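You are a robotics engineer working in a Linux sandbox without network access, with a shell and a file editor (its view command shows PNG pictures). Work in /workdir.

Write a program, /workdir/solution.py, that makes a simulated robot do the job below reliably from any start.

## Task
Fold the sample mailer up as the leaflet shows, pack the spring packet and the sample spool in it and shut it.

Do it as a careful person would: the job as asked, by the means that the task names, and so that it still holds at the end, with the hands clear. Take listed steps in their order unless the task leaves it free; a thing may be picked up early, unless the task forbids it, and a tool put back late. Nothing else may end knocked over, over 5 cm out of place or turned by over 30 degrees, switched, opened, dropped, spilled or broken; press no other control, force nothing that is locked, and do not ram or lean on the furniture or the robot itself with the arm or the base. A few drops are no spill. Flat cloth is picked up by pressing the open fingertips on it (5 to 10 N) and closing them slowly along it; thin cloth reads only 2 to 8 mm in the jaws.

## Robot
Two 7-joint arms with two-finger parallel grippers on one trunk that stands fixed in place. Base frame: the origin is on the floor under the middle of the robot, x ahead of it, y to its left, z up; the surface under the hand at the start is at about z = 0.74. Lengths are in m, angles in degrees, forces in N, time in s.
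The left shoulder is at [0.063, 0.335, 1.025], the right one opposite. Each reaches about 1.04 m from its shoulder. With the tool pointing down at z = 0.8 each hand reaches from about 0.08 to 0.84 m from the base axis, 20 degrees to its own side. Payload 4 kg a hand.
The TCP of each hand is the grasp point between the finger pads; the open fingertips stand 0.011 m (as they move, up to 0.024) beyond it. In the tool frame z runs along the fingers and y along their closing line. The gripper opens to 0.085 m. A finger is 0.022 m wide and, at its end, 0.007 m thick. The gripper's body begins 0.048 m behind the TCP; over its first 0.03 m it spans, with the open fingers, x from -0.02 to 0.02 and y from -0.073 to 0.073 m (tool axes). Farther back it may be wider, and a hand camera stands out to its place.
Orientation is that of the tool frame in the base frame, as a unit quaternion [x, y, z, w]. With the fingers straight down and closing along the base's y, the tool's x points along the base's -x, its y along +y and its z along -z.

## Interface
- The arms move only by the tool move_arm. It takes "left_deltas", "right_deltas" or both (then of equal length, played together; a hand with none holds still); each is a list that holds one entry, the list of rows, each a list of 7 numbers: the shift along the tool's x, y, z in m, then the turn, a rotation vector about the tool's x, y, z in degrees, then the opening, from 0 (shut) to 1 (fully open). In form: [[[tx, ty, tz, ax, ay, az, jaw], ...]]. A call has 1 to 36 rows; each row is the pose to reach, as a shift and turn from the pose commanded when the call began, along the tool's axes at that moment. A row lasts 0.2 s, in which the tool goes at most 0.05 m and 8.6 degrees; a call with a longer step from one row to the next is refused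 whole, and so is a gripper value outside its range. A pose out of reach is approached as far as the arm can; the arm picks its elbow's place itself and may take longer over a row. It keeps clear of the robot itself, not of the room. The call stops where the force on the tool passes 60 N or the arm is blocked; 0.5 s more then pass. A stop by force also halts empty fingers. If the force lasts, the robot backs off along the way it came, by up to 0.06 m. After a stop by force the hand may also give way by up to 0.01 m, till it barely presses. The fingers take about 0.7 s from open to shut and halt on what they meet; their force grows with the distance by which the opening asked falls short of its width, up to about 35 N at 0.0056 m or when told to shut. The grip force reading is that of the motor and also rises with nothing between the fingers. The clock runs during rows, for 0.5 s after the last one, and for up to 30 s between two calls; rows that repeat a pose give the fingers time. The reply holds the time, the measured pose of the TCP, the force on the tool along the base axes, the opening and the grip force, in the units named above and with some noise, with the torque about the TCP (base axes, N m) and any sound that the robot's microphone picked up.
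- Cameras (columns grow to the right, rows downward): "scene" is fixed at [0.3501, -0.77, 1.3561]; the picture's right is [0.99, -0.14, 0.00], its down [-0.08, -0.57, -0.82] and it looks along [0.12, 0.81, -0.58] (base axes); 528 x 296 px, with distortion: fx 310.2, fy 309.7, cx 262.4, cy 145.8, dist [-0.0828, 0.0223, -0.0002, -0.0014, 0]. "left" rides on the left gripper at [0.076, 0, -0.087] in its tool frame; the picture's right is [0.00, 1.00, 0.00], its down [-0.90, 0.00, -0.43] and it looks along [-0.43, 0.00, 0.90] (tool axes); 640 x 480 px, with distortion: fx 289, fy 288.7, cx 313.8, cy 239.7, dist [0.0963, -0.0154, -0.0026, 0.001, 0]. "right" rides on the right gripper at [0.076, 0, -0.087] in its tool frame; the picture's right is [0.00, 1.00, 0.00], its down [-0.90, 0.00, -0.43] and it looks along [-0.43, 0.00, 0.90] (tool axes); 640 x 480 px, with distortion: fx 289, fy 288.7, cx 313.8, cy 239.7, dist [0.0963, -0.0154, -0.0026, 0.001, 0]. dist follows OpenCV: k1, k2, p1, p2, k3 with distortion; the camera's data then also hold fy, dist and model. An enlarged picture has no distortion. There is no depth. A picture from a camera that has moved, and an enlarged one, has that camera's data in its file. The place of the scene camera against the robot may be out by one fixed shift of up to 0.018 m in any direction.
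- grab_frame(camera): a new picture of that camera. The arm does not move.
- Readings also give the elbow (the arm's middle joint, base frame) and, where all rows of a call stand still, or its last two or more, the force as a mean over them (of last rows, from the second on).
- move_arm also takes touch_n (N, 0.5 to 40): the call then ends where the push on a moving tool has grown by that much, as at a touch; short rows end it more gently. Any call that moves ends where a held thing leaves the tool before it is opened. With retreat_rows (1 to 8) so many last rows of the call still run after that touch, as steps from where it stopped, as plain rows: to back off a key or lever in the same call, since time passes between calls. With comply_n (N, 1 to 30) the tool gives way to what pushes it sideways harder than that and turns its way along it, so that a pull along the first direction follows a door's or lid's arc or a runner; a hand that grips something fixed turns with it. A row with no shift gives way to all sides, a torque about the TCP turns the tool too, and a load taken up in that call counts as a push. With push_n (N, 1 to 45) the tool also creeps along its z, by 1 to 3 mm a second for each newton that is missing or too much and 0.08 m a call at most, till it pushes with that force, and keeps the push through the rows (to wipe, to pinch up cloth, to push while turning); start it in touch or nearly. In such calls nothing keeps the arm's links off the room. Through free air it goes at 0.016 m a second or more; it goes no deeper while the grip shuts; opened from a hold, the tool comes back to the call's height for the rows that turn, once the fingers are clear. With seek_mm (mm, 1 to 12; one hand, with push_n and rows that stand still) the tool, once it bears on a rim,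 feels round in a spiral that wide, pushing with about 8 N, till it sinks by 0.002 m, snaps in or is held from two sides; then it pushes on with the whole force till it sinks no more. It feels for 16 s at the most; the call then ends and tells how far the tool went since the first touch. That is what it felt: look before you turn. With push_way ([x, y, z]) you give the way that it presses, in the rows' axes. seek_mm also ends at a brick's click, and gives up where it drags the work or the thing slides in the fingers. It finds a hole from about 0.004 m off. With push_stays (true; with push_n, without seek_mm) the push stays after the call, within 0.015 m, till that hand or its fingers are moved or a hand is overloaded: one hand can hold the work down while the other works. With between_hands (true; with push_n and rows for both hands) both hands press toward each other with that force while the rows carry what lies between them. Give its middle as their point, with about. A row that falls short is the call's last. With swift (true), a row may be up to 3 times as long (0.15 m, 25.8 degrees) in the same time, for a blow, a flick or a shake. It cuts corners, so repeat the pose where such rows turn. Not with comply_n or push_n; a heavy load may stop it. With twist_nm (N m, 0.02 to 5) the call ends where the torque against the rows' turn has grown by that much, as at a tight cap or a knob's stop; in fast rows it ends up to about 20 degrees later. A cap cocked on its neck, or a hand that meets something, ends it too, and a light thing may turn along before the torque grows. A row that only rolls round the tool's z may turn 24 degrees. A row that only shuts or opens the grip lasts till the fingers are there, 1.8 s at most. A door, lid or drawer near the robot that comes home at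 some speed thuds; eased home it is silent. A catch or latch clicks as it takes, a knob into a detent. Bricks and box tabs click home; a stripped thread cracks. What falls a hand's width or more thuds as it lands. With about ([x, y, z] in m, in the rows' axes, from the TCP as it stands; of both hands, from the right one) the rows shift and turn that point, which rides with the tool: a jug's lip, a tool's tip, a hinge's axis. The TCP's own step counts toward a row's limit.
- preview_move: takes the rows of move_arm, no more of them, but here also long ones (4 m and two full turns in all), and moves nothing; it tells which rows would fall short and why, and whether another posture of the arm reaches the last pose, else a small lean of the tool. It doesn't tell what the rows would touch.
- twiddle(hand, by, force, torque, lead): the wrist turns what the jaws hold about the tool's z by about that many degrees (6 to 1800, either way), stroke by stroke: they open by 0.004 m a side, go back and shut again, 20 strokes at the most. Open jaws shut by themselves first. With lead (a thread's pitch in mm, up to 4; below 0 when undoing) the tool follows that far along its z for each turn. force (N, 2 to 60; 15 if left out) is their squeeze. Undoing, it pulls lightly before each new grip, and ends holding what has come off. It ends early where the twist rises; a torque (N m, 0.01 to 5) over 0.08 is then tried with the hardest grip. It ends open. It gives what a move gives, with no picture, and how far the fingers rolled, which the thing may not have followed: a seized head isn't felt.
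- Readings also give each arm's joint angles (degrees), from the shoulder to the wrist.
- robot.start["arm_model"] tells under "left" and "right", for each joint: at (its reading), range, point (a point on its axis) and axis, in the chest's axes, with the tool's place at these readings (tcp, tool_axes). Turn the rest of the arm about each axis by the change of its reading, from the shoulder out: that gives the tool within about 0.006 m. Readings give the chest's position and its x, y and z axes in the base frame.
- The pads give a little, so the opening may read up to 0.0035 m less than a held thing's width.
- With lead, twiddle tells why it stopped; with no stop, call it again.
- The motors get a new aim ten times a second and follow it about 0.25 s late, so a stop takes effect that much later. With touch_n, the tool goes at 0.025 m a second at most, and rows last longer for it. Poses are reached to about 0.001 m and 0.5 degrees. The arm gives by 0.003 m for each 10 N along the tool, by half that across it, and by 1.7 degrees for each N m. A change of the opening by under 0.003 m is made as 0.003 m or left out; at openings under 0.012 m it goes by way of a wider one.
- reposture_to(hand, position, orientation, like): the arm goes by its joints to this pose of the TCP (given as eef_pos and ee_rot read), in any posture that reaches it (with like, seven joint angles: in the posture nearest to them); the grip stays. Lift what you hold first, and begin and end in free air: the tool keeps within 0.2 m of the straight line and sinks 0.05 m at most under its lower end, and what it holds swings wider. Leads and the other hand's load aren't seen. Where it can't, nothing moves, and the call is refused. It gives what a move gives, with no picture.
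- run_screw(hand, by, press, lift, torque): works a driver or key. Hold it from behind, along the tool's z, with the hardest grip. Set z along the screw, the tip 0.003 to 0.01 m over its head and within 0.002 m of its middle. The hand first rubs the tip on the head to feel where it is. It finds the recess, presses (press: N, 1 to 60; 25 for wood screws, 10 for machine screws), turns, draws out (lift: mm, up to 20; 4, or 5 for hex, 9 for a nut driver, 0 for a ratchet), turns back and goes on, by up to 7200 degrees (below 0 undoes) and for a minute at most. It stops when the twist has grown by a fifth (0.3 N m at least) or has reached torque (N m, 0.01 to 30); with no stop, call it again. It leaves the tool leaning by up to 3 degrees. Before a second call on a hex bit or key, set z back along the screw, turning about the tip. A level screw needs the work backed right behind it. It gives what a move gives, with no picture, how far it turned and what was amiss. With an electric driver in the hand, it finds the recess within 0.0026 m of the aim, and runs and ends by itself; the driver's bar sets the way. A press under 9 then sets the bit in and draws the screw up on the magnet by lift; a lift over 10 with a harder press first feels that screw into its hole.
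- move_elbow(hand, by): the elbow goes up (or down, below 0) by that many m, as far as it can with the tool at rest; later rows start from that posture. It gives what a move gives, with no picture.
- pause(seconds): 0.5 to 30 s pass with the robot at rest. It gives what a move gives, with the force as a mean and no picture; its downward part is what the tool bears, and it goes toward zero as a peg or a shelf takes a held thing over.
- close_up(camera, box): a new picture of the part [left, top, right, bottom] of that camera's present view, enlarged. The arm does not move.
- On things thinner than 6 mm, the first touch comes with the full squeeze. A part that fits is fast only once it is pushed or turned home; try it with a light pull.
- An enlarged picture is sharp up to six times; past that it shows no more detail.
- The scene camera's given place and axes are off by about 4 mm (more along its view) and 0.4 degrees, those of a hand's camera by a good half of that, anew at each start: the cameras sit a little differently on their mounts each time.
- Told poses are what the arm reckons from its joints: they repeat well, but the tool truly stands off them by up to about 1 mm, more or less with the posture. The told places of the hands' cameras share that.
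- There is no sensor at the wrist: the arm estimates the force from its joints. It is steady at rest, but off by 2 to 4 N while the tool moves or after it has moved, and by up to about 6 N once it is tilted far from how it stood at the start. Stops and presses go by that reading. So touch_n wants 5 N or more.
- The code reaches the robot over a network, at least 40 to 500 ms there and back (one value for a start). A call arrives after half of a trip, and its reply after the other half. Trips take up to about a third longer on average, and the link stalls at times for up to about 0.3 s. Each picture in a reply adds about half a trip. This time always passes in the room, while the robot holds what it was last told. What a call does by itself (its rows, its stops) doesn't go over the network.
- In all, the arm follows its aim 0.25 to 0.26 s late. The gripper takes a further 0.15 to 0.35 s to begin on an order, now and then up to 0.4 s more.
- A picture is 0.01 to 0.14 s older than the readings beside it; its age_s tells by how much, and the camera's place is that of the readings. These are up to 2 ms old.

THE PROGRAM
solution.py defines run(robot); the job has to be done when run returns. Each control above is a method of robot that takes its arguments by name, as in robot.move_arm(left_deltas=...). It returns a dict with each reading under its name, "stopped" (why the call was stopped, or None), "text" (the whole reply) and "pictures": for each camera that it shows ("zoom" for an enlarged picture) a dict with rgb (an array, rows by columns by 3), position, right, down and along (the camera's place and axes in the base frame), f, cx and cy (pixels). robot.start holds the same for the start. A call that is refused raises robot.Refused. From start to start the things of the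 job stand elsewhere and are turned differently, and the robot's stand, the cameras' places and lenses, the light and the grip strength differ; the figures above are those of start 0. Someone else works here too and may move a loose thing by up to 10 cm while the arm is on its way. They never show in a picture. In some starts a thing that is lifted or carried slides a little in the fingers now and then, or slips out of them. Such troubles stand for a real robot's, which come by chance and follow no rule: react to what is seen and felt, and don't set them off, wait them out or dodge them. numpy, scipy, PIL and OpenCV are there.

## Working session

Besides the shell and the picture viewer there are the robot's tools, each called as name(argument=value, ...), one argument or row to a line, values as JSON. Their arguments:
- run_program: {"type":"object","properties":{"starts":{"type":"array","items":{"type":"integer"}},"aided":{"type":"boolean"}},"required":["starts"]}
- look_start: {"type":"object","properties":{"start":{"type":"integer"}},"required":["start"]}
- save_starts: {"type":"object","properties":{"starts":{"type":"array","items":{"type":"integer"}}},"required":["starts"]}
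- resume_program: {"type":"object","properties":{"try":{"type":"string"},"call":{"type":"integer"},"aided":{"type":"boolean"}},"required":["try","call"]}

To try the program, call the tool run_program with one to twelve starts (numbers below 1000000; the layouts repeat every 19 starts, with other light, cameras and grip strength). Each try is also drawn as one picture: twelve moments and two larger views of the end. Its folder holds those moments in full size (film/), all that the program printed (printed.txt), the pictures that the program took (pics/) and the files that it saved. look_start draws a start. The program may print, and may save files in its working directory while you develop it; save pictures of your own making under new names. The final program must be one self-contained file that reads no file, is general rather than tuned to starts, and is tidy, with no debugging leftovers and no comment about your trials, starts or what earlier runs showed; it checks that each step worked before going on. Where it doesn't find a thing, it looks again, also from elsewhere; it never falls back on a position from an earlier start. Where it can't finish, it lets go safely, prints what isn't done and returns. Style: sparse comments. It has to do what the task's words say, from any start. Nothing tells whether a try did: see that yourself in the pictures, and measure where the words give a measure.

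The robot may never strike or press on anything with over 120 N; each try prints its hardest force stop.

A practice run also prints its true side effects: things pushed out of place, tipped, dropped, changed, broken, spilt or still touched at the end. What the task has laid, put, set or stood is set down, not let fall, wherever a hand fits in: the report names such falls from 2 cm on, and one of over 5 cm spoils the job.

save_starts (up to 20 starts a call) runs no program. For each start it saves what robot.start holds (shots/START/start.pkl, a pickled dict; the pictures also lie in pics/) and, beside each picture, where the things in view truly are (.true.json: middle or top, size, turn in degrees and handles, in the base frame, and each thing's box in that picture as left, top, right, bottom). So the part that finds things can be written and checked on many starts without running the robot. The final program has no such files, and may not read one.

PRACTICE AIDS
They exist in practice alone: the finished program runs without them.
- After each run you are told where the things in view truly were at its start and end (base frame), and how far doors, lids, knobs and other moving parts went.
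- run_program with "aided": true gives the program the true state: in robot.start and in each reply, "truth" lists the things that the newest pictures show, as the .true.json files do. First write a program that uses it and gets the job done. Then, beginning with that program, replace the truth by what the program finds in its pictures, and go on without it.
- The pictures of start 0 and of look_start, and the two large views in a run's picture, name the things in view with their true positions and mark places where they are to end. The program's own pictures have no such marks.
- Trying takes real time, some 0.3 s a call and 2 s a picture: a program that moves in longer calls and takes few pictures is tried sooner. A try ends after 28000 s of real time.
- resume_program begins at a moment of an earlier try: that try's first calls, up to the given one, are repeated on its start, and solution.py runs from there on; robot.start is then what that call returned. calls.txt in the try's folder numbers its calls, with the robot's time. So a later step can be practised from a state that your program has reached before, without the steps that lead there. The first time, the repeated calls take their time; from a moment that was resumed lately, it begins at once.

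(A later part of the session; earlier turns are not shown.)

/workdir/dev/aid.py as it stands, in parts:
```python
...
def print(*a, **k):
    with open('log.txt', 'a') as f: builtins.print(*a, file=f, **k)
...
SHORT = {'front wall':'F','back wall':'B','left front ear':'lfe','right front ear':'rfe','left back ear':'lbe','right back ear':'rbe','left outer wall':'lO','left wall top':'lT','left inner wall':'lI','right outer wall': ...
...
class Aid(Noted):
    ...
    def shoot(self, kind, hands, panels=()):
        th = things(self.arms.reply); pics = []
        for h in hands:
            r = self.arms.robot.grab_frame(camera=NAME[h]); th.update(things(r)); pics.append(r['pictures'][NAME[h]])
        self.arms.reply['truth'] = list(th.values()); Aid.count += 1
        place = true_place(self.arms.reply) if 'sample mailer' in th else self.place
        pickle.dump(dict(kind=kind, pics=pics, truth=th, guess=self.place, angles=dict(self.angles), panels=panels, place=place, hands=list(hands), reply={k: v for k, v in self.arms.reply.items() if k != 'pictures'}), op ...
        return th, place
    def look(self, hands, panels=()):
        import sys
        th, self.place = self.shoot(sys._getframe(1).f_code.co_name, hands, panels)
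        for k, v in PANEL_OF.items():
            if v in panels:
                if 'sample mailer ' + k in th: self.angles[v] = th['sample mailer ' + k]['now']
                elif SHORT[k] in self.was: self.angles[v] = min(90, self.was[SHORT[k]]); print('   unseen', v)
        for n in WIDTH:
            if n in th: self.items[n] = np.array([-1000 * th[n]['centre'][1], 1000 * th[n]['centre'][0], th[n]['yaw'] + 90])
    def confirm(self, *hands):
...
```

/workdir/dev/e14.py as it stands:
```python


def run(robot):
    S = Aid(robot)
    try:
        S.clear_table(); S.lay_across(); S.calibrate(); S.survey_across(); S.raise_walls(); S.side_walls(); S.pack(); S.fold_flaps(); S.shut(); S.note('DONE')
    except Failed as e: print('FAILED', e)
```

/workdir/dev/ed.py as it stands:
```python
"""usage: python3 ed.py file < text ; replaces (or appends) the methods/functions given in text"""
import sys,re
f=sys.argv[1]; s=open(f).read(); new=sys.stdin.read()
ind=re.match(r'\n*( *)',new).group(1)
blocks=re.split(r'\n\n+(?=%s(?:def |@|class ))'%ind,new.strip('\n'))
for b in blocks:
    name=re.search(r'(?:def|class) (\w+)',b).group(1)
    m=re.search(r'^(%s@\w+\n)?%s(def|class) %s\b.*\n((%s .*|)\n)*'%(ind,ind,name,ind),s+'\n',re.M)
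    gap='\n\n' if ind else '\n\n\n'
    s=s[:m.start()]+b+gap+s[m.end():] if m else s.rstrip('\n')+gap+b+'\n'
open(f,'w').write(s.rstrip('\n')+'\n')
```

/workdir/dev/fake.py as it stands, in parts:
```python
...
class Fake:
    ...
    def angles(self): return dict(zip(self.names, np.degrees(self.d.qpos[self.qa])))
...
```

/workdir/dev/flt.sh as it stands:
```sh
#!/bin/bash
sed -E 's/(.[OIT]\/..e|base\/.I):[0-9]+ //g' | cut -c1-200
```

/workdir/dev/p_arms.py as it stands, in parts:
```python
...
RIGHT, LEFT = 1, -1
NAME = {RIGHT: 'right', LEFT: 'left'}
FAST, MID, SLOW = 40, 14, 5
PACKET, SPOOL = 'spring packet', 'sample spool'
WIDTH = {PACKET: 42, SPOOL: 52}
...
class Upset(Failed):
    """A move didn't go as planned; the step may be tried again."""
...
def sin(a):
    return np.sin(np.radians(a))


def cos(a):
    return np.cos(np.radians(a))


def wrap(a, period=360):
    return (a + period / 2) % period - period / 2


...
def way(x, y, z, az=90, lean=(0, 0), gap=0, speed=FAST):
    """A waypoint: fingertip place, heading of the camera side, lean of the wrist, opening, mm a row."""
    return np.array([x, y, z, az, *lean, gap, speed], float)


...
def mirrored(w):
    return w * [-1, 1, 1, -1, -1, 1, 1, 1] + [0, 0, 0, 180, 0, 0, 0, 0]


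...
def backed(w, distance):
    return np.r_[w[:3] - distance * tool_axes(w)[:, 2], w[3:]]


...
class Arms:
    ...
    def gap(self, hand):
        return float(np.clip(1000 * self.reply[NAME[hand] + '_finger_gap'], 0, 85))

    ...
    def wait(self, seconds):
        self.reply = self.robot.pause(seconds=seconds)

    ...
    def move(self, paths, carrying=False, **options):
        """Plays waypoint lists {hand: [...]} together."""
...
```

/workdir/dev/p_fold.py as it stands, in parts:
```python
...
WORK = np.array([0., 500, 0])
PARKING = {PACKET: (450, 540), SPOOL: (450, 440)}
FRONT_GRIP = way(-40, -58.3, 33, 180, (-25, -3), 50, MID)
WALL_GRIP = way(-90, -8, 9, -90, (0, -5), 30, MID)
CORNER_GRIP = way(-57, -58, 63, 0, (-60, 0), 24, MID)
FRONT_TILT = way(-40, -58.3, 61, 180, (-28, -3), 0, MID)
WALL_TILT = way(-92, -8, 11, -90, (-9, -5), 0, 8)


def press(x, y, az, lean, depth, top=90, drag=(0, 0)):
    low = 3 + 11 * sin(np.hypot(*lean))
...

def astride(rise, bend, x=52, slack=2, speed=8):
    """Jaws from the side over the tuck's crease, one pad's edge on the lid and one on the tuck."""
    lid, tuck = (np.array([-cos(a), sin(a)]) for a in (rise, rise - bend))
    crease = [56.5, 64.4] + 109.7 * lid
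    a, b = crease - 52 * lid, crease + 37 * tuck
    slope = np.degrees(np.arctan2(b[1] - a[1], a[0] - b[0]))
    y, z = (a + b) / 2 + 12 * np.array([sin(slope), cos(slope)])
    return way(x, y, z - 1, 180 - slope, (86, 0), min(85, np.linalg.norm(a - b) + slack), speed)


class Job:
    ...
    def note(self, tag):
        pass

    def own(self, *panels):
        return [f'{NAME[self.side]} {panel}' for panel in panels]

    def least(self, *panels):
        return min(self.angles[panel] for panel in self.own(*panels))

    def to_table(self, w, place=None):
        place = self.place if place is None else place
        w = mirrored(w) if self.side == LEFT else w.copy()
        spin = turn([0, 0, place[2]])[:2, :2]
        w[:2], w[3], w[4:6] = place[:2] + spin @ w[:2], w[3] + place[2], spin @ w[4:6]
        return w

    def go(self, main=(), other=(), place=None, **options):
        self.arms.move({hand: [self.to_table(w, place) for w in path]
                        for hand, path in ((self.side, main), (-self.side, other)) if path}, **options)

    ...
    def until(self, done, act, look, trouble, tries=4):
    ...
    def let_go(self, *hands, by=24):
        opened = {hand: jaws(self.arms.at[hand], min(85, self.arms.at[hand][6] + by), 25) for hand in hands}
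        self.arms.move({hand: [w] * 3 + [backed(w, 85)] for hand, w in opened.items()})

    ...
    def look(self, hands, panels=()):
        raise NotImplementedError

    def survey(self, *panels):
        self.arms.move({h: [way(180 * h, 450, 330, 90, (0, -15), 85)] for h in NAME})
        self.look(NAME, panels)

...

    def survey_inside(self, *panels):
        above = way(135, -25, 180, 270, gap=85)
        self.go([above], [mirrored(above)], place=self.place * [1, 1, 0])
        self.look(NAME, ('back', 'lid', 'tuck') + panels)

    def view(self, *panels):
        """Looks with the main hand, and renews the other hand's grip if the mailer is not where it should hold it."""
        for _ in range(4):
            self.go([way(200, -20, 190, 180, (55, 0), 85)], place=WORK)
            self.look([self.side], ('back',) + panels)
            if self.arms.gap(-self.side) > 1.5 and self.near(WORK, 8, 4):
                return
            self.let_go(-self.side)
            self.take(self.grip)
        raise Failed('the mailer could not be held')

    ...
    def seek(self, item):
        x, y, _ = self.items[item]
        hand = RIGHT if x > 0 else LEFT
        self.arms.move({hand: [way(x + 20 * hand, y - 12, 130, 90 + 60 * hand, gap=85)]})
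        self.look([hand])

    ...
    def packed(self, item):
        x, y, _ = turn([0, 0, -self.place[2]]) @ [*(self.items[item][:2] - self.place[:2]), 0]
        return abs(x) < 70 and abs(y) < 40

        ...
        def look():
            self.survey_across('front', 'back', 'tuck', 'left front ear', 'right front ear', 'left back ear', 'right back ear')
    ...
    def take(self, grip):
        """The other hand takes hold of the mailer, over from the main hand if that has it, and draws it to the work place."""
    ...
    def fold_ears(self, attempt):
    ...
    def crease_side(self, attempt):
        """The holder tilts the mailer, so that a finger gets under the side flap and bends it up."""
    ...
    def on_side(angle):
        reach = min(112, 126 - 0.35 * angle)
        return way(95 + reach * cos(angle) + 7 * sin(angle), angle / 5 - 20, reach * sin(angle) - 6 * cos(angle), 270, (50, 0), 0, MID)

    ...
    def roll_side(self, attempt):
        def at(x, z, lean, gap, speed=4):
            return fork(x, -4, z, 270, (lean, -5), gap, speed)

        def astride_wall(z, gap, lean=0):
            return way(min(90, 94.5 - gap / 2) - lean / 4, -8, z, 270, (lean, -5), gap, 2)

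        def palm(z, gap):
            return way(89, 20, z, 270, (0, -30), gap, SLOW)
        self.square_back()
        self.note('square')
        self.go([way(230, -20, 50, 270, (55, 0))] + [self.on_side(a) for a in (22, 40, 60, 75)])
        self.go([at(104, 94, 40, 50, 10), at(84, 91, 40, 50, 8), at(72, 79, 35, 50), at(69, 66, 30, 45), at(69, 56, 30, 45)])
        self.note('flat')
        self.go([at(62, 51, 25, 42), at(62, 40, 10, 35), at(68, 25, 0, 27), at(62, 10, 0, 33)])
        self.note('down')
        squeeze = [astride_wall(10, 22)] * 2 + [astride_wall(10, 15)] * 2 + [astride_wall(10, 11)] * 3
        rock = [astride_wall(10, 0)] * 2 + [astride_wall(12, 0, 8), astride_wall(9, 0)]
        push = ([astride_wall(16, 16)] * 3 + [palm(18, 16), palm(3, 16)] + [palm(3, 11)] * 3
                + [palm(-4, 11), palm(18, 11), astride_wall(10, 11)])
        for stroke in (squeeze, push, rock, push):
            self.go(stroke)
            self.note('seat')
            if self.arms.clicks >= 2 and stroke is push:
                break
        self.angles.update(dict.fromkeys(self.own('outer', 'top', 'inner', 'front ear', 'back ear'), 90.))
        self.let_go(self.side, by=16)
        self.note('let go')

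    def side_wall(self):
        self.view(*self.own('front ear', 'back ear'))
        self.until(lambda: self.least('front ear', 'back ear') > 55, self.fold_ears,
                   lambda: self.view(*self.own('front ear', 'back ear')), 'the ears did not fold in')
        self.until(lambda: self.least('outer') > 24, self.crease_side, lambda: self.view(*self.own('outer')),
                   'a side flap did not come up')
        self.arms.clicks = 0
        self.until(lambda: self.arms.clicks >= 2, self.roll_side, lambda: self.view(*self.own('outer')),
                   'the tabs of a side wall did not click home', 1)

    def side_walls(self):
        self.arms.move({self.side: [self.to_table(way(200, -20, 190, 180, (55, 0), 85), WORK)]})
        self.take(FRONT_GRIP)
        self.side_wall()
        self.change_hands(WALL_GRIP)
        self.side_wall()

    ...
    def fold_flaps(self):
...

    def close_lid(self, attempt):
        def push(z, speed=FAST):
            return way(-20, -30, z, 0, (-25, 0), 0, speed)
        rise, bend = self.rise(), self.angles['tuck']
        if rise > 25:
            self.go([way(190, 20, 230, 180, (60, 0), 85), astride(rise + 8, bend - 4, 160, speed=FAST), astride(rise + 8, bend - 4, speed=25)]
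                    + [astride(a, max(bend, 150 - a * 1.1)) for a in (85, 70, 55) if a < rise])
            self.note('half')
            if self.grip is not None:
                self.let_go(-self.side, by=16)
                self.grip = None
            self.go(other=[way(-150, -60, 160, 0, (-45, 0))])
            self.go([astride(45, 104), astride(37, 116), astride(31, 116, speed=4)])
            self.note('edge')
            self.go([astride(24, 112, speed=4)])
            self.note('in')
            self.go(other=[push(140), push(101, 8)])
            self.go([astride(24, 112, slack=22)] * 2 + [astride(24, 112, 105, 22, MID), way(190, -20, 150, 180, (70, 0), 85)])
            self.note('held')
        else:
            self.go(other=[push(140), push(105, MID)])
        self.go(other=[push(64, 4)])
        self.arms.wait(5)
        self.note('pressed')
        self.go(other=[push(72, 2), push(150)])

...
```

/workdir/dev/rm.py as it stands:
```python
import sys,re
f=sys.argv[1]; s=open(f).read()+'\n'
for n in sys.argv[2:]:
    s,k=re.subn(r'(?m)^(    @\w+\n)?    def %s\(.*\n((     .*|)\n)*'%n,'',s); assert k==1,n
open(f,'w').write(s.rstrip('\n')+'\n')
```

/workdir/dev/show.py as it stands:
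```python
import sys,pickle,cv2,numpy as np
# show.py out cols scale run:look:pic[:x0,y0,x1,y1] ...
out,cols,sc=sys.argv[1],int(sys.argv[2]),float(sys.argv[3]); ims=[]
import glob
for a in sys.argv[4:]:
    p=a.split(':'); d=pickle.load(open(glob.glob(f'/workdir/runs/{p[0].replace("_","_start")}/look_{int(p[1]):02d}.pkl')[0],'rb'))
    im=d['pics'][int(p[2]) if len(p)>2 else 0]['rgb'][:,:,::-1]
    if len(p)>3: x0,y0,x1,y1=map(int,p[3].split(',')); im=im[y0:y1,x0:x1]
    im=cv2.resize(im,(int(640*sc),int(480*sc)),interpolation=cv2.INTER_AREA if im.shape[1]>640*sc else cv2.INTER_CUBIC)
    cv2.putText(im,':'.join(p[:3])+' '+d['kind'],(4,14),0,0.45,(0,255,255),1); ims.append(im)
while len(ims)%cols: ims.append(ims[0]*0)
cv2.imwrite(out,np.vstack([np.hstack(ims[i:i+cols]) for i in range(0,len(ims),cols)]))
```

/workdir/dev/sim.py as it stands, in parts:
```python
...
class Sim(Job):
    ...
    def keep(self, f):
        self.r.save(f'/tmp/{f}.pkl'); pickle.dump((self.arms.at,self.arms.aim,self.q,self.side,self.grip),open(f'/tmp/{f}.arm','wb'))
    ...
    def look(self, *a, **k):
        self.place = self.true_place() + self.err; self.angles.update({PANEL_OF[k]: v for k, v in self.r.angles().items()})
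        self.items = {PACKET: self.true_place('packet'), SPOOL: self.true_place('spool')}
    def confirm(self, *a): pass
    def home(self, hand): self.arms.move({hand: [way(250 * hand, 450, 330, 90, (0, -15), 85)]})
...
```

```bash
cd /workdir/dev; python3 rm.py p_fold.py survey_inside; python3 - <<'E'
s=open('p_fold.py').read()
s=s.replace("CORNER_GRIP = way(-57, -58, 63, 0, (-60, 0), 24, MID)","CORNER_GRIP = way(-57, -58, 63, 0, (-60, 0), 16, MID)")
s=s.replace("WALL_TILT = way(-92, -8, 11, -90, (-9, -5), 0, 8)\n","WALL_TILT = way(-92, -8, 11, -90, (-9, -5), 0, 8)\nFLAP_VIEW = way(200, -20, 190, 180, (55, 0), 85)\nBOX_VIEW = way(200, -20, 190, 180, (68, 0), 85)\n")
s=s.replace("survey_inside","survey_sides").replace("self.to_table(way(200, -20, 190, 180, (55, 0), 85), WORK)","self.to_table(FLAP_VIEW, WORK)")
s=s.replace("self.go([way(200, -20, 190, 180, (55, 0), 85)], place=WORK)","self.go([BOX_VIEW if self.least('top') else FLAP_VIEW], place=WORK)")
s=s.replace("    def view(self, *panels):","""    def survey_sides(self):
        self.go([BOX_VIEW], [mirrored(BOX_VIEW)], place=self.place * [1, 1, 0])
        self.look(NAME, ('back', 'lid', 'tuck'))

    def view(self, *panels):""")
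s=s.replace("way(180 * h, 450, 330, 90, (0, -15), 85)","way(200 * h, 390, 330, 90, (0, -28), 85)")
s=s.replace("""        for stroke in (squeeze, push, rock, push):
            self.go(stroke)
            self.note('seat')
            if self.arms.clicks >= 2 and stroke is push:
                break
""","""        for stroke in (squeeze + rock, rock, rock):
            self.go(stroke)
            self.note('rock')
            self.go(push)
            self.note('seat')
            if self.arms.clicks >= 2:
                break
""")
open('p_fold.py','w').write(s)
E
python3 ed.py p_fold.py <<'E'
    def close_lid(self, attempt):
        def push(z, speed=FAST):
            return way(-20, -30, z, 0, (-25, 0), 0, speed)
        if self.rise() > 25:
            if self.grip is None:
                self.open_lid()
            rise, bend = self.rise(), self.angles['tuck']
            self.go([way(190, 20, 230, 180, (60, 0), 85), astride(rise + 8, bend - 4, 160, speed=FAST), astride(rise + 8, bend - 4, speed=25)]
                    + [astride(a, max(bend, k)) for a, k in ((85, 55), (70, 75), (56, 98)) if a < rise] + [astride(47, 116)] * 3)
            self.note('half')
            self.let_go(-self.side, by=13)
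            self.grip = None
            self.go(other=[way(-150, -60, 160, 0, (-45, 0))])
            self.go([astride(37, 116), astride(31, 116, speed=4)])
            self.note('edge')
            self.go([astride(24, 112, speed=4)])
            self.note('in')
            self.go(other=[push(140), push(101, 8)])
            self.go([astride(24, 112, slack=22)] * 2 + [astride(24, 112, 105, 22, MID), way(190, -20, 150, 180, (70, 0), 85)])
            self.note('held')
        else:
            self.go(other=[push(140), push(105, MID)])
        self.go(other=[push(64, 4)])
        self.arms.wait(5)
        self.note('pressed')
        self.go(other=[push(72, 2), push(150)])

    def shut(self):
        self.until(lambda: self.rise() < 4, self.close_lid, self.survey_sides, 'the lid did not stay shut')
E
python3 - <<'E'
s=open('p_fold.py').read()
s=s.replace("    def close_lid(self, attempt):","""    def open_lid(self):
        def under(rise, x=55, speed=MID):
            crease, _, tuck = lid_lines(rise, self.angles['tuck'])
            return way(x, *(crease + 25 * tuck + 12 * tuck[::-1] * [-1, 1]), 180 - (90 - rise + self.angles['tuck']) / 2, (86, 0), 0, speed)
        self.take(CORNER_GRIP)
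        self.view('lid', 'tuck')
        rise = self.rise()
        self.go([under(rise - 3, 160, FAST), under(rise - 3)] + [under(a) for a in np.linspace(rise, 112, 6)] + [under(85), under(85, 170)])
        self.view('lid', 'tuck')
        self.note('opened')

    def close_lid(self, attempt):""")
s=s.replace('''def astride(rise, bend, x=52, slack=2, speed=8):
    """Jaws from the side over the tuck's crease, one pad's edge on the lid and one on the tuck."""
    lid, tuck = (np.array([-cos(a), sin(a)]) for a in (rise, rise - bend))
    crease = [56.5, 64.4] + 109.7 * lid
''','''def lid_lines(rise, bend):
    """Seen from the side: the tuck's crease and the directions of the lid and the tuck."""
    lid, tuck = (np.array([-cos(a), sin(a)]) for a in (rise, rise - bend))
    return [56.5, 64.4] + 109.7 * lid, lid, tuck


def astride(rise, bend, x=52, slack=2, speed=8):
    """Jaws from the side over the tuck's crease, one pad's edge on the lid and one on the tuck."""
    crease, lid, tuck = lid_lines(rise, bend)
''')
open('p_fold.py','w').write(s)
E
cat > t7.py <<'E'
exec(open('sim.py').read())
for mu,err in ((0.9,(0,0,0)),(0.7,(0,-2,0))):
    S=Sim('wings',err=err,mu_card=0.6,mu_pad=mu); S.note('start'); S.close_lid(0)
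S=Sim('wings',mu_card=0.6,mu_pad=0.9); S.let_go(LEFT); S.grip=None; S.r.bend(L=54,K=46); S.survey_sides(); S.note('sprung'); S.close_lid(1)
E
python3 t7.py | ./flt.sh
```

```text
start t=0 F=90 B=91 lfe=89 rfe=89 lbe=89 rbe=89 lO=89 lT=91 lI=88 rO=89 rT=91 rI=88 lW=93 rW=94 K=50 off [0. 0. 0.] tilt 0 peak 0 hands 999 arms 999 LOCKLOCK 
      now F/L.a_pad:34 F/L.b_pad:34 | was 
half t=8 L=40 lW=97 K=114 off [ 0.6  0.  -0.1] tilt 0 peak 8 hands 999 arms 630 LOCKLOCK 
      now F/L.a_pad:34 F/L.b_pad:34 L/R.a_pad:3 K/R.b_pad:5 | was lW/L.b_finger:3
edge t=13 L=57 lW=93 off [ 0.7  2.  -0.2] tilt 0 peak 6 hands 999 arms 637 LOCKLOCK 
      now L/R.a_pad:5 K/R.b_pad:5 | was 
in t=14 L=65 K=107 off [0.9 4.  0.1] tilt 0 peak 5 hands 999 arms 720 LOCKLOCK 
      now B/lT:1 B/rT:1 L/R.a_pad:6 K/R.b_pad:5 | was 
held t=19 F=82 L=70 K=98 off [-0.9  8.   2.5] tilt 0 peak 6 hands 999 arms 514 LOCKLOCK 
      now F/K:3 L/L.b_pad:3 | was L/R.a_pad:6 K/R.b_pad:5 F/R.b_link:4
pressed t=22 F=85 L=92 K=87 off [-0.9  8.1  2.5] tilt 0 peak 6 hands 999 arms 565 LOCKLOCK 
      now K/base:4 F/K:2 L/L.b_pad:5 | was L/L.a_pad:4
start t=0 F=90 B=91 lfe=89 rfe=89 lbe=89 rbe=89 lO=89 lT=91 lI=88 rO=89 rT=91 rI=88 lW=93 rW=94 K=50 off [0. 0. 0.] tilt 0 peak 0 hands 999 arms 999 LOCKLOCK 
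      now F/L.a_pad:34 F/L.b_pad:34 | was 
half t=8 L=43 lW=100 K=111 off [ 0.7  0.  -0.2] tilt 0 peak 7 hands 999 arms 630 LOCKLOCK 
      now F/L.a_pad:34 F/L.b_pad:34 L/R.a_pad:2 K/R.b_pad:6 | was lW/L.b_finger:3
edge t=13 L=59 lW=93 K=108 off [0.6 3.1 0. ] tilt 0 peak 6 hands 999 arms 637 LOCKLOCK 
      now L/R.a_pad:5 K/R.b_pad:5 | was 
in t=14 F=86 L=66 K=102 off [0.6 4.6 0.3] tilt 0 peak 4 hands 999 arms 720 LOCKLOCK 
      now B/lT:1 B/rT:1 L/R.a_pad:5 K/R.b_pad:5 | was 
held t=19 F=82 L=70 K=98 off [0.3 5.8 1. ] tilt 0 peak 5 hands 999 arms 514 LOCKLOCK 
      now F/K:3 L/L.b_pad:3 | was L/R.a_pad:4 K/R.b_pad:5 F/R.b_link:2
pressed t=22 F=85 L=92 K=87 off [0.3 5.8 1. ] tilt 0 peak 7 hands 999 arms 565 LOCKLOCK 
      now K/base:4 F/K:2 L/L.b_pad:5 | was L/L.a_pad:4
sprung t=4 F=90 B=91 lfe=89 rfe=89 lbe=89 rbe=89 lO=89 lT=91 lI=88 rO=89 rT=91 rI=88 L=26 lW=93 rW=94 K=20 off [0. 0. 0.] tilt 0 peak 0 hands 999 arms 574 LOCKLOCK 
      now | was F/L.a_pad:34 F/L.b_pad:34
taken t=8  off [ 0.7 -1.7  0.2] tilt 0 peak 2 hands 999 arms 750 LOCKLOCK 
      now F/L.a_pad:34 F/L.b_pad:34 | was 
opened t=19 B=85 off [0. 0. 0.] tilt 0 peak 3 hands 999 arms 640 LOCKLOCK 
      now F/L.a_pad:34 F/L.b_pad:34 | was K/R.a_finger:2
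half t=26 B=87 L=67 lW=105 off [-0.   0.1 -0.1] tilt 0 peak 8 hands 999 arms 631 LOCKLOCK 
      now F/L.a_pad:34 F/L.b_pad:36 K/R.b_pad:4 lW/L.b_finger:2 | was K/R.b_pad:7
edge t=31 B=89 L=81 lW=93 off [ 1.1  3.1 -1.3] tilt 0 peak 3 hands 999 arms 640 LOCKLOCK 
      now L/R.b_pad:2 | was F/L.b_pad:2 K/R.b_pad:3 lW/L.b_finger:2
in t=32 B=91 L=86 off [ 1.1  3.1 -1.1] tilt 0 peak 3 hands 999 arms 720 LOCKLOCK 
      now L/R.b_pad:2 rT/R.b_link:1 | was 
held t=37 F=88 L=45 off [-11.  -73.5  42.7] tilt 0 peak 32 hands 999 arms 514 LOCKLOCK 
      now | was L/R.b_pad:7 rT/R.b_link:5 K/R.b_pad:24
pressed t=41 L=86 off [-11.  -73.5  42.7] tilt 0 peak 12 hands 999 arms 565 LOCKLOCK 
      now L/L.a_pad:12 | was L/L.b_pad:4
```

```bash
cd /workdir/dev; sed -n 25,40p fake.py
```

```text
    def bend(self, **kw):
        for n, top in kw.items():
            i = self.names.index(n); self.hi[i] = top; self.rest[i] = self.ratio * (top - 10); self.d.qpos[self.qa[i]] = np.radians(self.rest[i])
    def creases(self):
        m, d = self.m, self.d; a = np.degrees(d.qpos[self.qa])
        self.hi = np.maximum(self.hi, a); self.lo = np.minimum(self.lo, a)
        self.rest = self.ratio * (np.maximum(self.hi - 10, 0) + np.minimum(self.lo + 10, 0) * (self.hi < 30)); self.rest[:2] = np.where(self.hi[:2] > 130, self.walls, self.rest[:2])
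        top = np.maximum(self.hi, -self.lo)
        m.jnt_stiffness[self.jid] = self.tq * np.interp(top, [15, 35, 180], [1.6, 1, 1.2]) / np.radians(np.maximum(top - self.ratio * np.maximum(top - 10, 0), 12))
        m.qpos_spring[self.qa] = np.radians(self.rest)
        for n, s in (('l', -1), ('r', 1)):
            e = m.equality(n + 'lock').id
            if not d.eq_active[e] and a[self.names.index(n + 'I')] > 45:
                b = d.body(n + 'I'); p = self.local(b.xpos + b.xmat.reshape(3, 3) @ [s * 0.0603, 0, 0])
                if self.latch and 83.5 < s * p[0] < 92 and p[2] < 6.5:
                    m.eq_data[e, 3:6] = [s * 0.0864, 0, 0.0039]; d.eq_active[e] = 1; self.sound.append('click, click')
```

```bash
cd /workdir/dev; python3 - <<'E'
s=open('fake.py').read()
s=s.replace("        self.rest = self.ratio * (np.maximum(self.hi - 10","        i = self.names.index('L'); self.hi[i] = min(self.hi[i], max(a[i] + 22, 0) / self.ratio + 10); self.lo[i] = 0\n        self.rest = self.ratio * (np.maximum(self.hi - 10")
open('fake.py','w').write(s)
E
cat > t7.py <<'E'
exec(open('sim.py').read())
S=Sim('wings',mu_card=0.6,mu_pad=0.9); S.let_go(LEFT); S.grip=None; S.survey_sides(); S.r.bend(L=105,K=105); S.survey_sides(); S.note('sprung'); S.close_lid(1)
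E
python3 t7.py | ./flt.sh
cat > t8.py <<'E'
exec(open('sim.py').read())
S=Sim('walls',mu_card=0.6,mu_pad=0.9)
S.arms.move({S.side: [S.to_table(FLAP_VIEW, WORK)]}); S.take(FRONT_GRIP); S.quiet=True; S.view(); S.fold_ears(0); S.view(); S.crease_side(0); S.view(); S.r.latch=False; S.roll_side(0); S.quiet=False; S.view(); S.note('sprung'); S.keep('hooked'); S.r.latch=True; S.roll_side(1)
E
python3 t8.py | ./flt.sh
```

```text
sprung t=5 F=90 B=91 lfe=89 rfe=89 lbe=89 rbe=89 lO=89 lT=91 lI=88 rO=89 rT=91 rI=88 L=56 lW=93 rW=94 K=53 off [0. 0. 0.] tilt 0 peak 0 hands 999 arms 574 LOCKLOCK 
      now | was F/L.a_pad:34 F/L.b_pad:34
taken t=9 L=58 lW=103 off [ 5.2 -1.1  0.5] tilt 0 peak 9 hands 999 arms 750 LOCKLOCK 
      now F/L.a_pad:35 F/L.b_pad:35 lW/L.b_finger:1 lT/L.b_pad:1 | was 
taken t=27 B=85 L=17 lW=93 off [-1.9 -2.2 -0.4] tilt 0 peak 13 hands 999 arms 645 LOCKLOCK 
      now F/L.a_pad:34 F/L.b_pad:34 | was lW/L.b_finger:4 lT/L.b_pad:4 K/R.b_finger:6 K/R.b_pad:2 K/R.a_pad:2 K/R.a_finger:5 rW/R.a_finger:3
opened t=28  off [0. 0. 0.] tilt 0 peak 2 hands 999 arms 751 LOCKLOCK 
      now F/L.a_pad:34 F/L.b_pad:34 | was 
half t=35 B=89 L=46 lW=101 K=108 off [-0.5  0.7  0.4] tilt 0 peak 8 hands 999 arms 628 LOCKLOCK 
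      now F/L.a_pad:34 F/L.b_pad:34 L/R.a_pad:4 K/R.b_pad:6 lW/L.b_finger:1 | was lW/L.b_finger:3
edge t=40 L=62 lW=93 K=104 off [-0.2  4.8  0.3] tilt 0 peak 7 hands 999 arms 636 LOCKLOCK 
      now L/R.a_pad:4 K/R.b_pad:6 | was 
in t=41 F=86 L=69 K=99 off [-0.4  6.   0.5] tilt 0 peak 5 hands 999 arms 720 LOCKLOCK 
      now F/K:1 L/R.a_pad:3 K/R.b_pad:4 | was 
held t=46 F=82 L=73 K=95 off [-0.4  7.5  1.2] tilt 0 peak 4 hands 999 arms 514 LOCKLOCK 
      now F/K:3 L/L.b_pad:4 | was L/R.a_pad:3 K/R.b_pad:4
pressed t=49 L=95 K=84 off [-0.4  7.5  1.1] tilt 0 peak 5 hands 999 arms 565 LOCKLOCK 
      now K/base:3 F/K:2 L/L.b_pad:5 | was L/L.a_pad:4
taken t=17 F=87 B=87 K=44 off [-0.4 -0.1  0.4] tilt 0 peak 4 hands 193 arms 297  
      now F/L.a_pad:34 F/L.b_pad:34 | was 
sprung t=109 rfe=89 rbe=89 rO=89 rT=92 rI=87 off [0. 0. 0.] tilt 0 peak 21 hands 76 arms 167  
      now F/L.a_pad:34 F/L.b_pad:34 | was rbe/R.b_finger:11 rbe/R.b_pad:14 B/R.a_pad:2 rfe/R.a_finger:2 rfe/R.a_pad:5 rI/R.a_finger:10 rI/R.b_pad:1 rW/R.a_pad:6 rW/R.b_pad:6 rI/R.a_pad:35 rO/R.b_pad:3
square t=114  off [ 0.1  0.2 -0. ] tilt 0 peak 1 hands 999 arms 545 LOCK 
      now F/L.a_pad:34 F/L.b_pad:34 | was rW/R.a_pad:6 rW/R.b_pad:6
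flat t=123  off [ 0.1  0.2 -0. ] tilt 0 peak 0 hands 999 arms 339 LOCK 
      now F/L.a_pad:34 F/L.b_pad:34 | was 
down t=126  off [-0.3  0.2  0.1] tilt 0 peak 4 hands 59 arms 165 LOCK 
      now F/L.a_pad:34 F/L.b_pad:34 rO/R.b_link:1 | was rO/R.b_pad:3
rock t=130 rI=89 off [-0.5 -0.3 -0. ] tilt 0 peak 7 hands 59 arms 166 LOCK 
      now F/L.a_pad:33 F/L.b_pad:34 rO/R.b_pad:34 rI/R.a_pad:34 | was 
seat t=140  off [ 0.2 -8.5 -2.5] tilt 0 peak 21 hands 60 arms 170 LOCK 
      now F/L.a_pad:30 F/L.b_pad:39 rO/R.b_pad:7 rI/R.a_pad:4 | was rO/R.b_pad:29 rI/R.a_pad:28 base/R.a_pad:18
let go t=142  off [-0.6  0.   0. ] tilt 0 peak 1 hands 56 arms 175 LOCK 
      now F/L.a_pad:34 F/L.b_pad:34 | was 
```

```bash
cd /workdir/dev; sed -i 's/astride(47, 116)/astride(47, 119)/; s/astride(37, 116), astride(31, 116, speed=4)/astride(37, 120), astride(31, 120, speed=4)/' p_fold.py
cat > t8.py <<'E'
exec(open('sim.py').read())
S=Sim('walls',mu_card=0.6,mu_pad=0.9)
S.quiet=True; S.arms.move({S.side: [S.to_table(FLAP_VIEW, WORK)]}); S.take(FRONT_GRIP); S.view(); S.fold_ears(0); S.view(); S.crease_side(0); S.view(); S.keep('creased')
note=S.note
def stop(tag):
    note(tag)
    if tag=='down': raise Upset('x')
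S.note=stop
try: S.roll_side(0)
except Upset: S.let_go(S.side)
S.note=note; S.quiet=False; S.view(); S.note('sprung'); S.keep('hooked'); S.roll_side(1)
E
python3 t8.py | ./flt.sh
```

```text
Traceback (most recent call last):
  File "/workdir/dev/t8.py", line 11, in <module>
    S.note=note; S.quiet=False; S.view(); S.note('sprung'); S.keep('hooked'); S.roll_side(1)
                                ~~~~~~^^
  File "<string>", line 123, in view
  File "<string>", line 79, in go
  File "<string>", line 160, in move
Upset: force
```

```bash
cd /workdir/dev; cat > t8.py <<'E'
exec(open('sim.py').read())
S=Sim('creased',mu_card=0.6,mu_pad=0.9); S.quiet=True
note=S.note
def stop(tag):
    note(tag)
    if tag=='down': raise Upset('x')
S.note=stop
try: S.roll_side(0)
except Upset: S.let_go(S.side,by=0)
S.note=note; S.quiet=False; S.note('up')
S.go([way(90,-8,135,270,gap=30)]); S.note('higher')
S.view(); S.note('sprung'); S.keep('hooked'); S.roll_side(1)
E
python3 t8.py | ./flt.sh
```

```text
up t=19 F=87 B=86 rfe=86 rbe=84 rO=52 rT=60 rI=27 K=44 off [ 0.6  0.2 -0. ] tilt 1 peak 11 hands 999 arms 126  
      now F/L.a_pad:34 F/L.b_pad:34 | was rW/R.a_pad:6 rW/R.b_pad:6 rI/R.a_finger:1 rI/R.b_pad:1 rI/R.a_pad:8 rO/R.b_link:2 rO/R.b_pad:7
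higher t=20 rO=44 rT=55 rI=25 off [-0.   0.1 -0. ] tilt 0 peak 1 hands 66 arms 151  
      now F/L.a_pad:34 F/L.b_pad:34 | was 
sprung t=24  off [0. 0. 0.] tilt 0 peak 0 hands 163 arms 184  
      now F/L.a_pad:34 F/L.b_pad:34 | was 
square t=28  off [-0.2  0.4  0.2] tilt 0 peak 1 hands 999 arms 400  
      now F/L.a_pad:34 F/L.b_pad:34 | was rW/R.a_pad:6 rW/R.b_pad:7
flat t=37 rfe=83 rT=110 rI=6 off [-5.4 -0.4  0.7] tilt 1 peak 40 hands 999 arms 262  
      now F/L.a_pad:33 F/L.b_pad:35 rT/R.b_pad:30 rI/R.b_pad:7 | was Traceback (most recent call last):
  File "/workdir/dev/t8.py", line 12, in <module>
    S.view(); S.note('sprung'); S.keep('hooked'); S.roll_side(1)
                                                  ~~~~~~~~~~~^^^
  File "<string>", line 364, in roll_side
  File "<string>", line 79, in go
  File "<string>", line 160, in move
Upset: force
```

```bash
cd /workdir/dev; python3 - <<'E'
s=open('p_fold.py').read()
s=s.replace("[w] * 3 + [backed(w, 85)]","[w] * 3 + [backed(w, 125)]")
s=s.replace("""        self.go([way(230, -20, 50, 270, (55, 0))] + [self.on_side(a) for a in (22, 40, 60, 75)])
        self.go([at(104, 94, 40, 50, 10), at(84, 91, 40, 50, 8), at(72, 79, 35, 50), at(69, 66, 30, 45), at(69, 56, 30, 45)])
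""","""        if self.least('top'):
            self.go([at(175, 98, 60, 80, FAST), at(100, 98, 55, 75, 10), at(76, 88, 45, 62, 8)])
        else:
            self.go([way(230, -20, 50, 270, (55, 0))] + [self.on_side(a) for a in (22, 40, 60, 75)])
            self.go([at(104, 94, 40, 50, 10), at(84, 91, 40, 50, 8)])
        self.angles.update(dict.fromkeys(self.own('outer', 'top', 'inner', 'front ear', 'back ear'), 90.))
        self.go([at(72, 79, 35, 50), at(69, 66, 30, 45), at(69, 56, 30, 45)])
""")
s=s.replace("""                break
        self.angles.update(dict.fromkeys(self.own('outer', 'top', 'inner', 'front ear', 'back ear'), 90.))
""","""                break
""")
s=s.replace("""        self.until(lambda: self.arms.clicks >= 2, self.roll_side, lambda: self.view(*self.own('outer')),
                   'the tabs of a side wall did not click home', 1)""","""        self.until(lambda: self.arms.clicks >= 2, self.roll_side,
                   lambda: self.view(*self.own('outer', 'top', 'inner') * (self.arms.clicks < 2)),
                   'the tabs of a side wall did not click home', 3)""")
open('p_fold.py','w').write(s)
E
python3 ed.py p_fold.py <<'E'
    def pick(self, item, lean=0):
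        x, y, heading = self.items[item]
        self.side = hand = RIGHT if x > 0 else LEFT
        az = 90 + 60 * hand
        az += wrap(heading - az, 180) if item == PACKET else 0

        def at(z, gap, speed=MID):
            return way(x, y, z + lean / 5, az, (lean * cos(az), lean * sin(az)), gap, speed)
        self.arms.move({hand: [at(36, 80, FAST)]})
        self.confirm_item(item, hand)
        self.arms.move({hand: [at(3, 80)] + [at(3, SQUEEZE[item])] * 3})
        self.note('picked')
        self.carry(item, [at(20, SQUEEZE[item])])

    def carry(self, item, path):
        if self.arms.gap(self.side) < SQUEEZE[item] + 1.8:
            raise Upset('nothing between the fingers')
        self.arms.move({self.side: path}, carrying=True)

    def park(self, item):
        def at(z, speed):
            return way(PARKING[item][0] * self.side, PARKING[item][1], z, 90 + 90 * self.side, gap=SQUEEZE[item], speed=speed)
        self.pick(item)
        self.carry(item, [at(20, 25), at(3, SLOW)])
        self.items[item] = at(3, SLOW)[[0, 1, 3]]
        self.let_go(self.side, by=35)

    def put_in(self, item):
        def at(y, z, speed=MID, gap=SQUEEZE[item]):
            return way(59 - WIDTH[item] / 2 - z / 6, y, z, 270, (-11, -14), gap, speed)

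        def beside(x, z):
            return way(x, -12, z, 270, (0, -14), SQUEEZE[item], 25)
        self.seek(item)
        self.pick(item, 14)
        self.carry(item, [self.to_table(beside(200, 23))])
        was = self.place
        self.look([-self.side])
        self.carry(item, [self.to_table(w, was) for w in (beside(170, 23), beside(145, 80))]
                   + [self.to_table(w) for w in (at(-12, 80, 25), at(0, 40), at(4, 13, SLOW))])
        self.note('lowered')
        self.go([at(4, 12, gap=WIDTH[item] + 9)] * 4 + [at(-14, 90, gap=WIDTH[item] + 9), way(135, -25, 180, 270, gap=85)])

    def pack(self):
        self.let_go(-self.side)
        self.grip = None
        self.survey_sides()
        for item in WIDTH:
            self.until(lambda: self.packed(item), lambda _: self.put_in(item), self.survey_sides, f'the {item} could not be put in')
E
sed -i "s/^WIDTH = .*/&\nSQUEEZE = {PACKET: 37, SPOOL: 45}/" p_arms.py
sed -i "s/    def confirm(self, \*a): pass/&\n    confirm_item = confirm/" sim.py
cat > t8.py <<'E'
exec(open('sim.py').read())
S=Sim('hooked',mu_card=0.6,mu_pad=0.9); S.roll_side(1)
S=Sim('two',mu_card=0.6,mu_pad=0.9); S.pack(); S.note('packed'); S.fold_flaps()
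E
sed -i "s/self.angles.update({PANEL_OF\[k\]: v for k, v in self.r.angles().items()})/self.angles.update({PANEL_OF[k]: v * (abs(v) > 12 or 'T' not in k) for k, v in self.r.angles().items()})/" sim.py
python3 t8.py | ./flt.sh
```

```text
square t=5 F=87 B=87 rfe=86 rbe=84 rO=44 rT=55 rI=25 K=44 off [-0.2  0.4  0.2] tilt 0 peak 1 hands 999 arms 400  
      now F/L.a_pad:34 F/L.b_pad:34 | was rW/R.a_pad:6 rW/R.b_pad:6
flat t=12 rfe=91 rbe=90 rO=75 rT=71 rI=45 off [-0.9 -0.1  0.2] tilt 0 peak 10 hands 999 arms 262  
      now F/L.a_pad:34 F/L.b_pad:34 rI/R.a_pad:9 | was rO/R.b_pad:2
down t=16 rO=89 rT=88 rI=71 off [-0.7 -0.2  0.1] tilt 0 peak 20 hands 61 arms 126  
      now F/L.a_pad:34 F/L.b_pad:34 rO/R.b_link:2 rI/R.a_pad:1 | was rI/R.a_pad:27 rO/R.b_pad:8
rock t=20 rT=77 rI=104 off [-0.8 -1.7 -0.2] tilt 0 peak 7 hands 62 arms 127 LOCK 
      now F/L.a_pad:33 F/L.b_pad:35 rO/R.b_pad:34 rI/R.a_pad:34 | was rO/R.b_link:2
seat t=29 F=89 rT=90 rI=91 off [ 0.2 -9.  -2.6] tilt 0 peak 21 hands 62 arms 135 LOCK 
      now F/L.a_pad:29 F/L.b_pad:39 rO/R.b_pad:7 rI/R.a_pad:4 | was rO/R.b_pad:28 rI/R.a_pad:27 base/R.a_pad:19
let go t=31 rI=89 off [-0.9 -0.2  0.1] tilt 0 peak 1 hands 59 arms 136 LOCK 
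      now F/L.a_pad:34 F/L.b_pad:34 | was 
picked t=13 F=87 B=87 lfe=89 rfe=89 lbe=89 rbe=89 lO=89 lT=91 lI=88 rO=89 rT=91 rI=88 K=44 off [-0.  0.  0.] tilt 0 peak 1 hands 999 arms 85 LOCKLOCK 
      now packet/R.a_pad:25 packet/R.b_pad:25 | was rO/R.b_pad:34 rI/R.a_pad:34
lowered t=22  off [-0.  0.  0.] tilt 0 peak 0 hands 999 arms 377 LOCKLOCK 
      now packet/R.a_pad:25 packet/R.b_pad:25 | was 
picked t=35  off [-0.  0.  0.] tilt 0 peak 1 hands 999 arms 377 LOCKLOCK 
      now L.a_pad/spool:33 L.b_pad/spool:33 | was 
lowered t=45  off [-0.  0.  0.] tilt 0 peak 0 hands 999 arms 371 LOCKLOCK 
      now L.a_pad/spool:28 L.b_pad/spool:28 | was 
packed t=52  off [0. 0. 0.] tilt 0 peak 2 hands 999 arms 371 LOCKLOCK 
      now | was base/L.b_pad:2
taken t=56 F=89 off [-0.7 -0.9 -0.2] tilt 0 peak 2 hands 999 arms 751 LOCKLOCK 
      now F/R.a_pad:34 F/R.b_pad:34 | was 
wing t=64 B=89 lW=180 off [ 1.5  0.2 -0.7] tilt 1 peak 11 hands 999 arms 639 LOCKLOCK 
      now F/R.a_pad:34 F/R.b_pad:34 L/L.a_pad:17 L/L.b_pad:19 lW/L.a_pad:18 lW/L.b_pad:16 | was lW/L.a_finger:4
taken t=75 B=88 lW=94 off [ 0.7 -1.6 -0. ] tilt 0 peak 3 hands 999 arms 596 LOCKLOCK 
      now F/L.a_pad:34 F/L.b_pad:34 | was F/R.a_pad:34 F/R.b_pad:34 L/L.b_pad:3 lW/L.a_pad:3
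wing t=84 B=90 rW=180 off [-1.7  0.6  0.8] tilt 1 peak 11 hands 999 arms 639 LOCKLOCK 
      now F/L.a_pad:34 F/L.b_pad:34 L/R.a_pad:18 L/R.b_pad:16 rW/R.a_pad:16 rW/R.b_pad:18 | was rW/R.b_finger:4
tuck t=94 L=6 rW=94 K=100 off [ 0.  0. -0.] tilt 0 peak 4 hands 999 arms 570 LOCKLOCK 
      now F/L.a_pad:34 F/L.b_pad:34 K/R.a_finger:3 | was L/R.a_pad:3 rW/R.b_pad:3
```

```bash
cd /workdir/dev; python3 - <<'E'
s=open('p_fold.py').read()
s=s.replace("""        was = self.place
        self.look([-self.side])
        self.carry(item, [self.to_table(w, was) for w in (beside(170, 23), beside(145, 80))]
                   + [self.to_table(w) for w in (at(-12, 80, 25), at(0, 40), at(4, 13, SLOW))])
""","""        self.look([-self.side])
        self.carry(item, [self.to_table(w) for w in (beside(170, 23), beside(145, 80), at(-12, 80, 25), at(0, 40), at(4, 13, SLOW))])
""")
open('p_fold.py','w').write(s)
s=open('aid.py').read()
s=s.replace("""                elif SHORT[k] in self.was""","""                elif 'outer' in v and 'sample mailer ' + k.replace('outer', 'inner') in th: self.angles[v] = np.degrees(np.arcsin(np.clip((1000 * th['sample mailer ' + k.replace('outer', 'inner')]['pivot'][2] - 741.4) / 69.9, -1, 1)))
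                elif SHORT[k] in self.was""").replace("; print('   unseen', v)","")
s+='''    def confirm_item(self, item, hand):
        th, place = self.shoot('confirm_item', [hand], (item,))
        if item not in th or np.hypot(-1000 * th[item]['centre'][1] - self.items[item][0], 1000 * th[item]['centre'][0] - self.items[item][1]) > 10: raise Upset('item moved')
'''
s=s.replace("hands=list(hands),","hands=list(hands), was=dict(self.was), items=dict(self.items), side=self.side,")
s=s.replace("        for n in WIDTH:\n            if n in th:","        if 'sample mailer tuck flap' in th and 'sample mailer lid' not in th and 'lid' in panels: self.angles['lid'] = 180 - self.angles['back'] - np.degrees(np.arctan2(1000 * th['sample mailer tuck flap']['pivot'][2] - 804.4, self.place[1] + 56.5 - 1000 * th['sample mailer tuck flap']['pivot'][0]))\n        for n in WIDTH:\n            if n in th:")
open('aid.py','w').write(s)
E
python3 ed.py p_fold.py <<'E'
    def calibrate(self):
        for w in (FLAP_VIEW, way(130, -110, 130, 90, (0, -22), 85)):
            self.go([w], [mirrored(w)], place=WORK)
            self.look(NAME)
E
cat > last.sh <<'E'
#!/bin/bash
# last.sh [regex] [width] : logs of the newest run
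n=$(ls /workdir/runs | tail -1 | cut -d_ -f1)
for d in /workdir/runs/${n}_*; do echo "== $(basename $d)"; cat $d/log.txt $d/printed.txt 2>/dev/null | grep -v '^$' | grep -v '^   !.*left the tool' | grep -E "${1:-.}" | cut -c1-${2:-170}; done
E
cat p_arms.py p_model.py p_noeyes.py p_fold.py aid.py e14.py > ../solution.py; python3 -c "import ast;ast.parse(open('../solution.py').read())"
```

```text
(no output)
```

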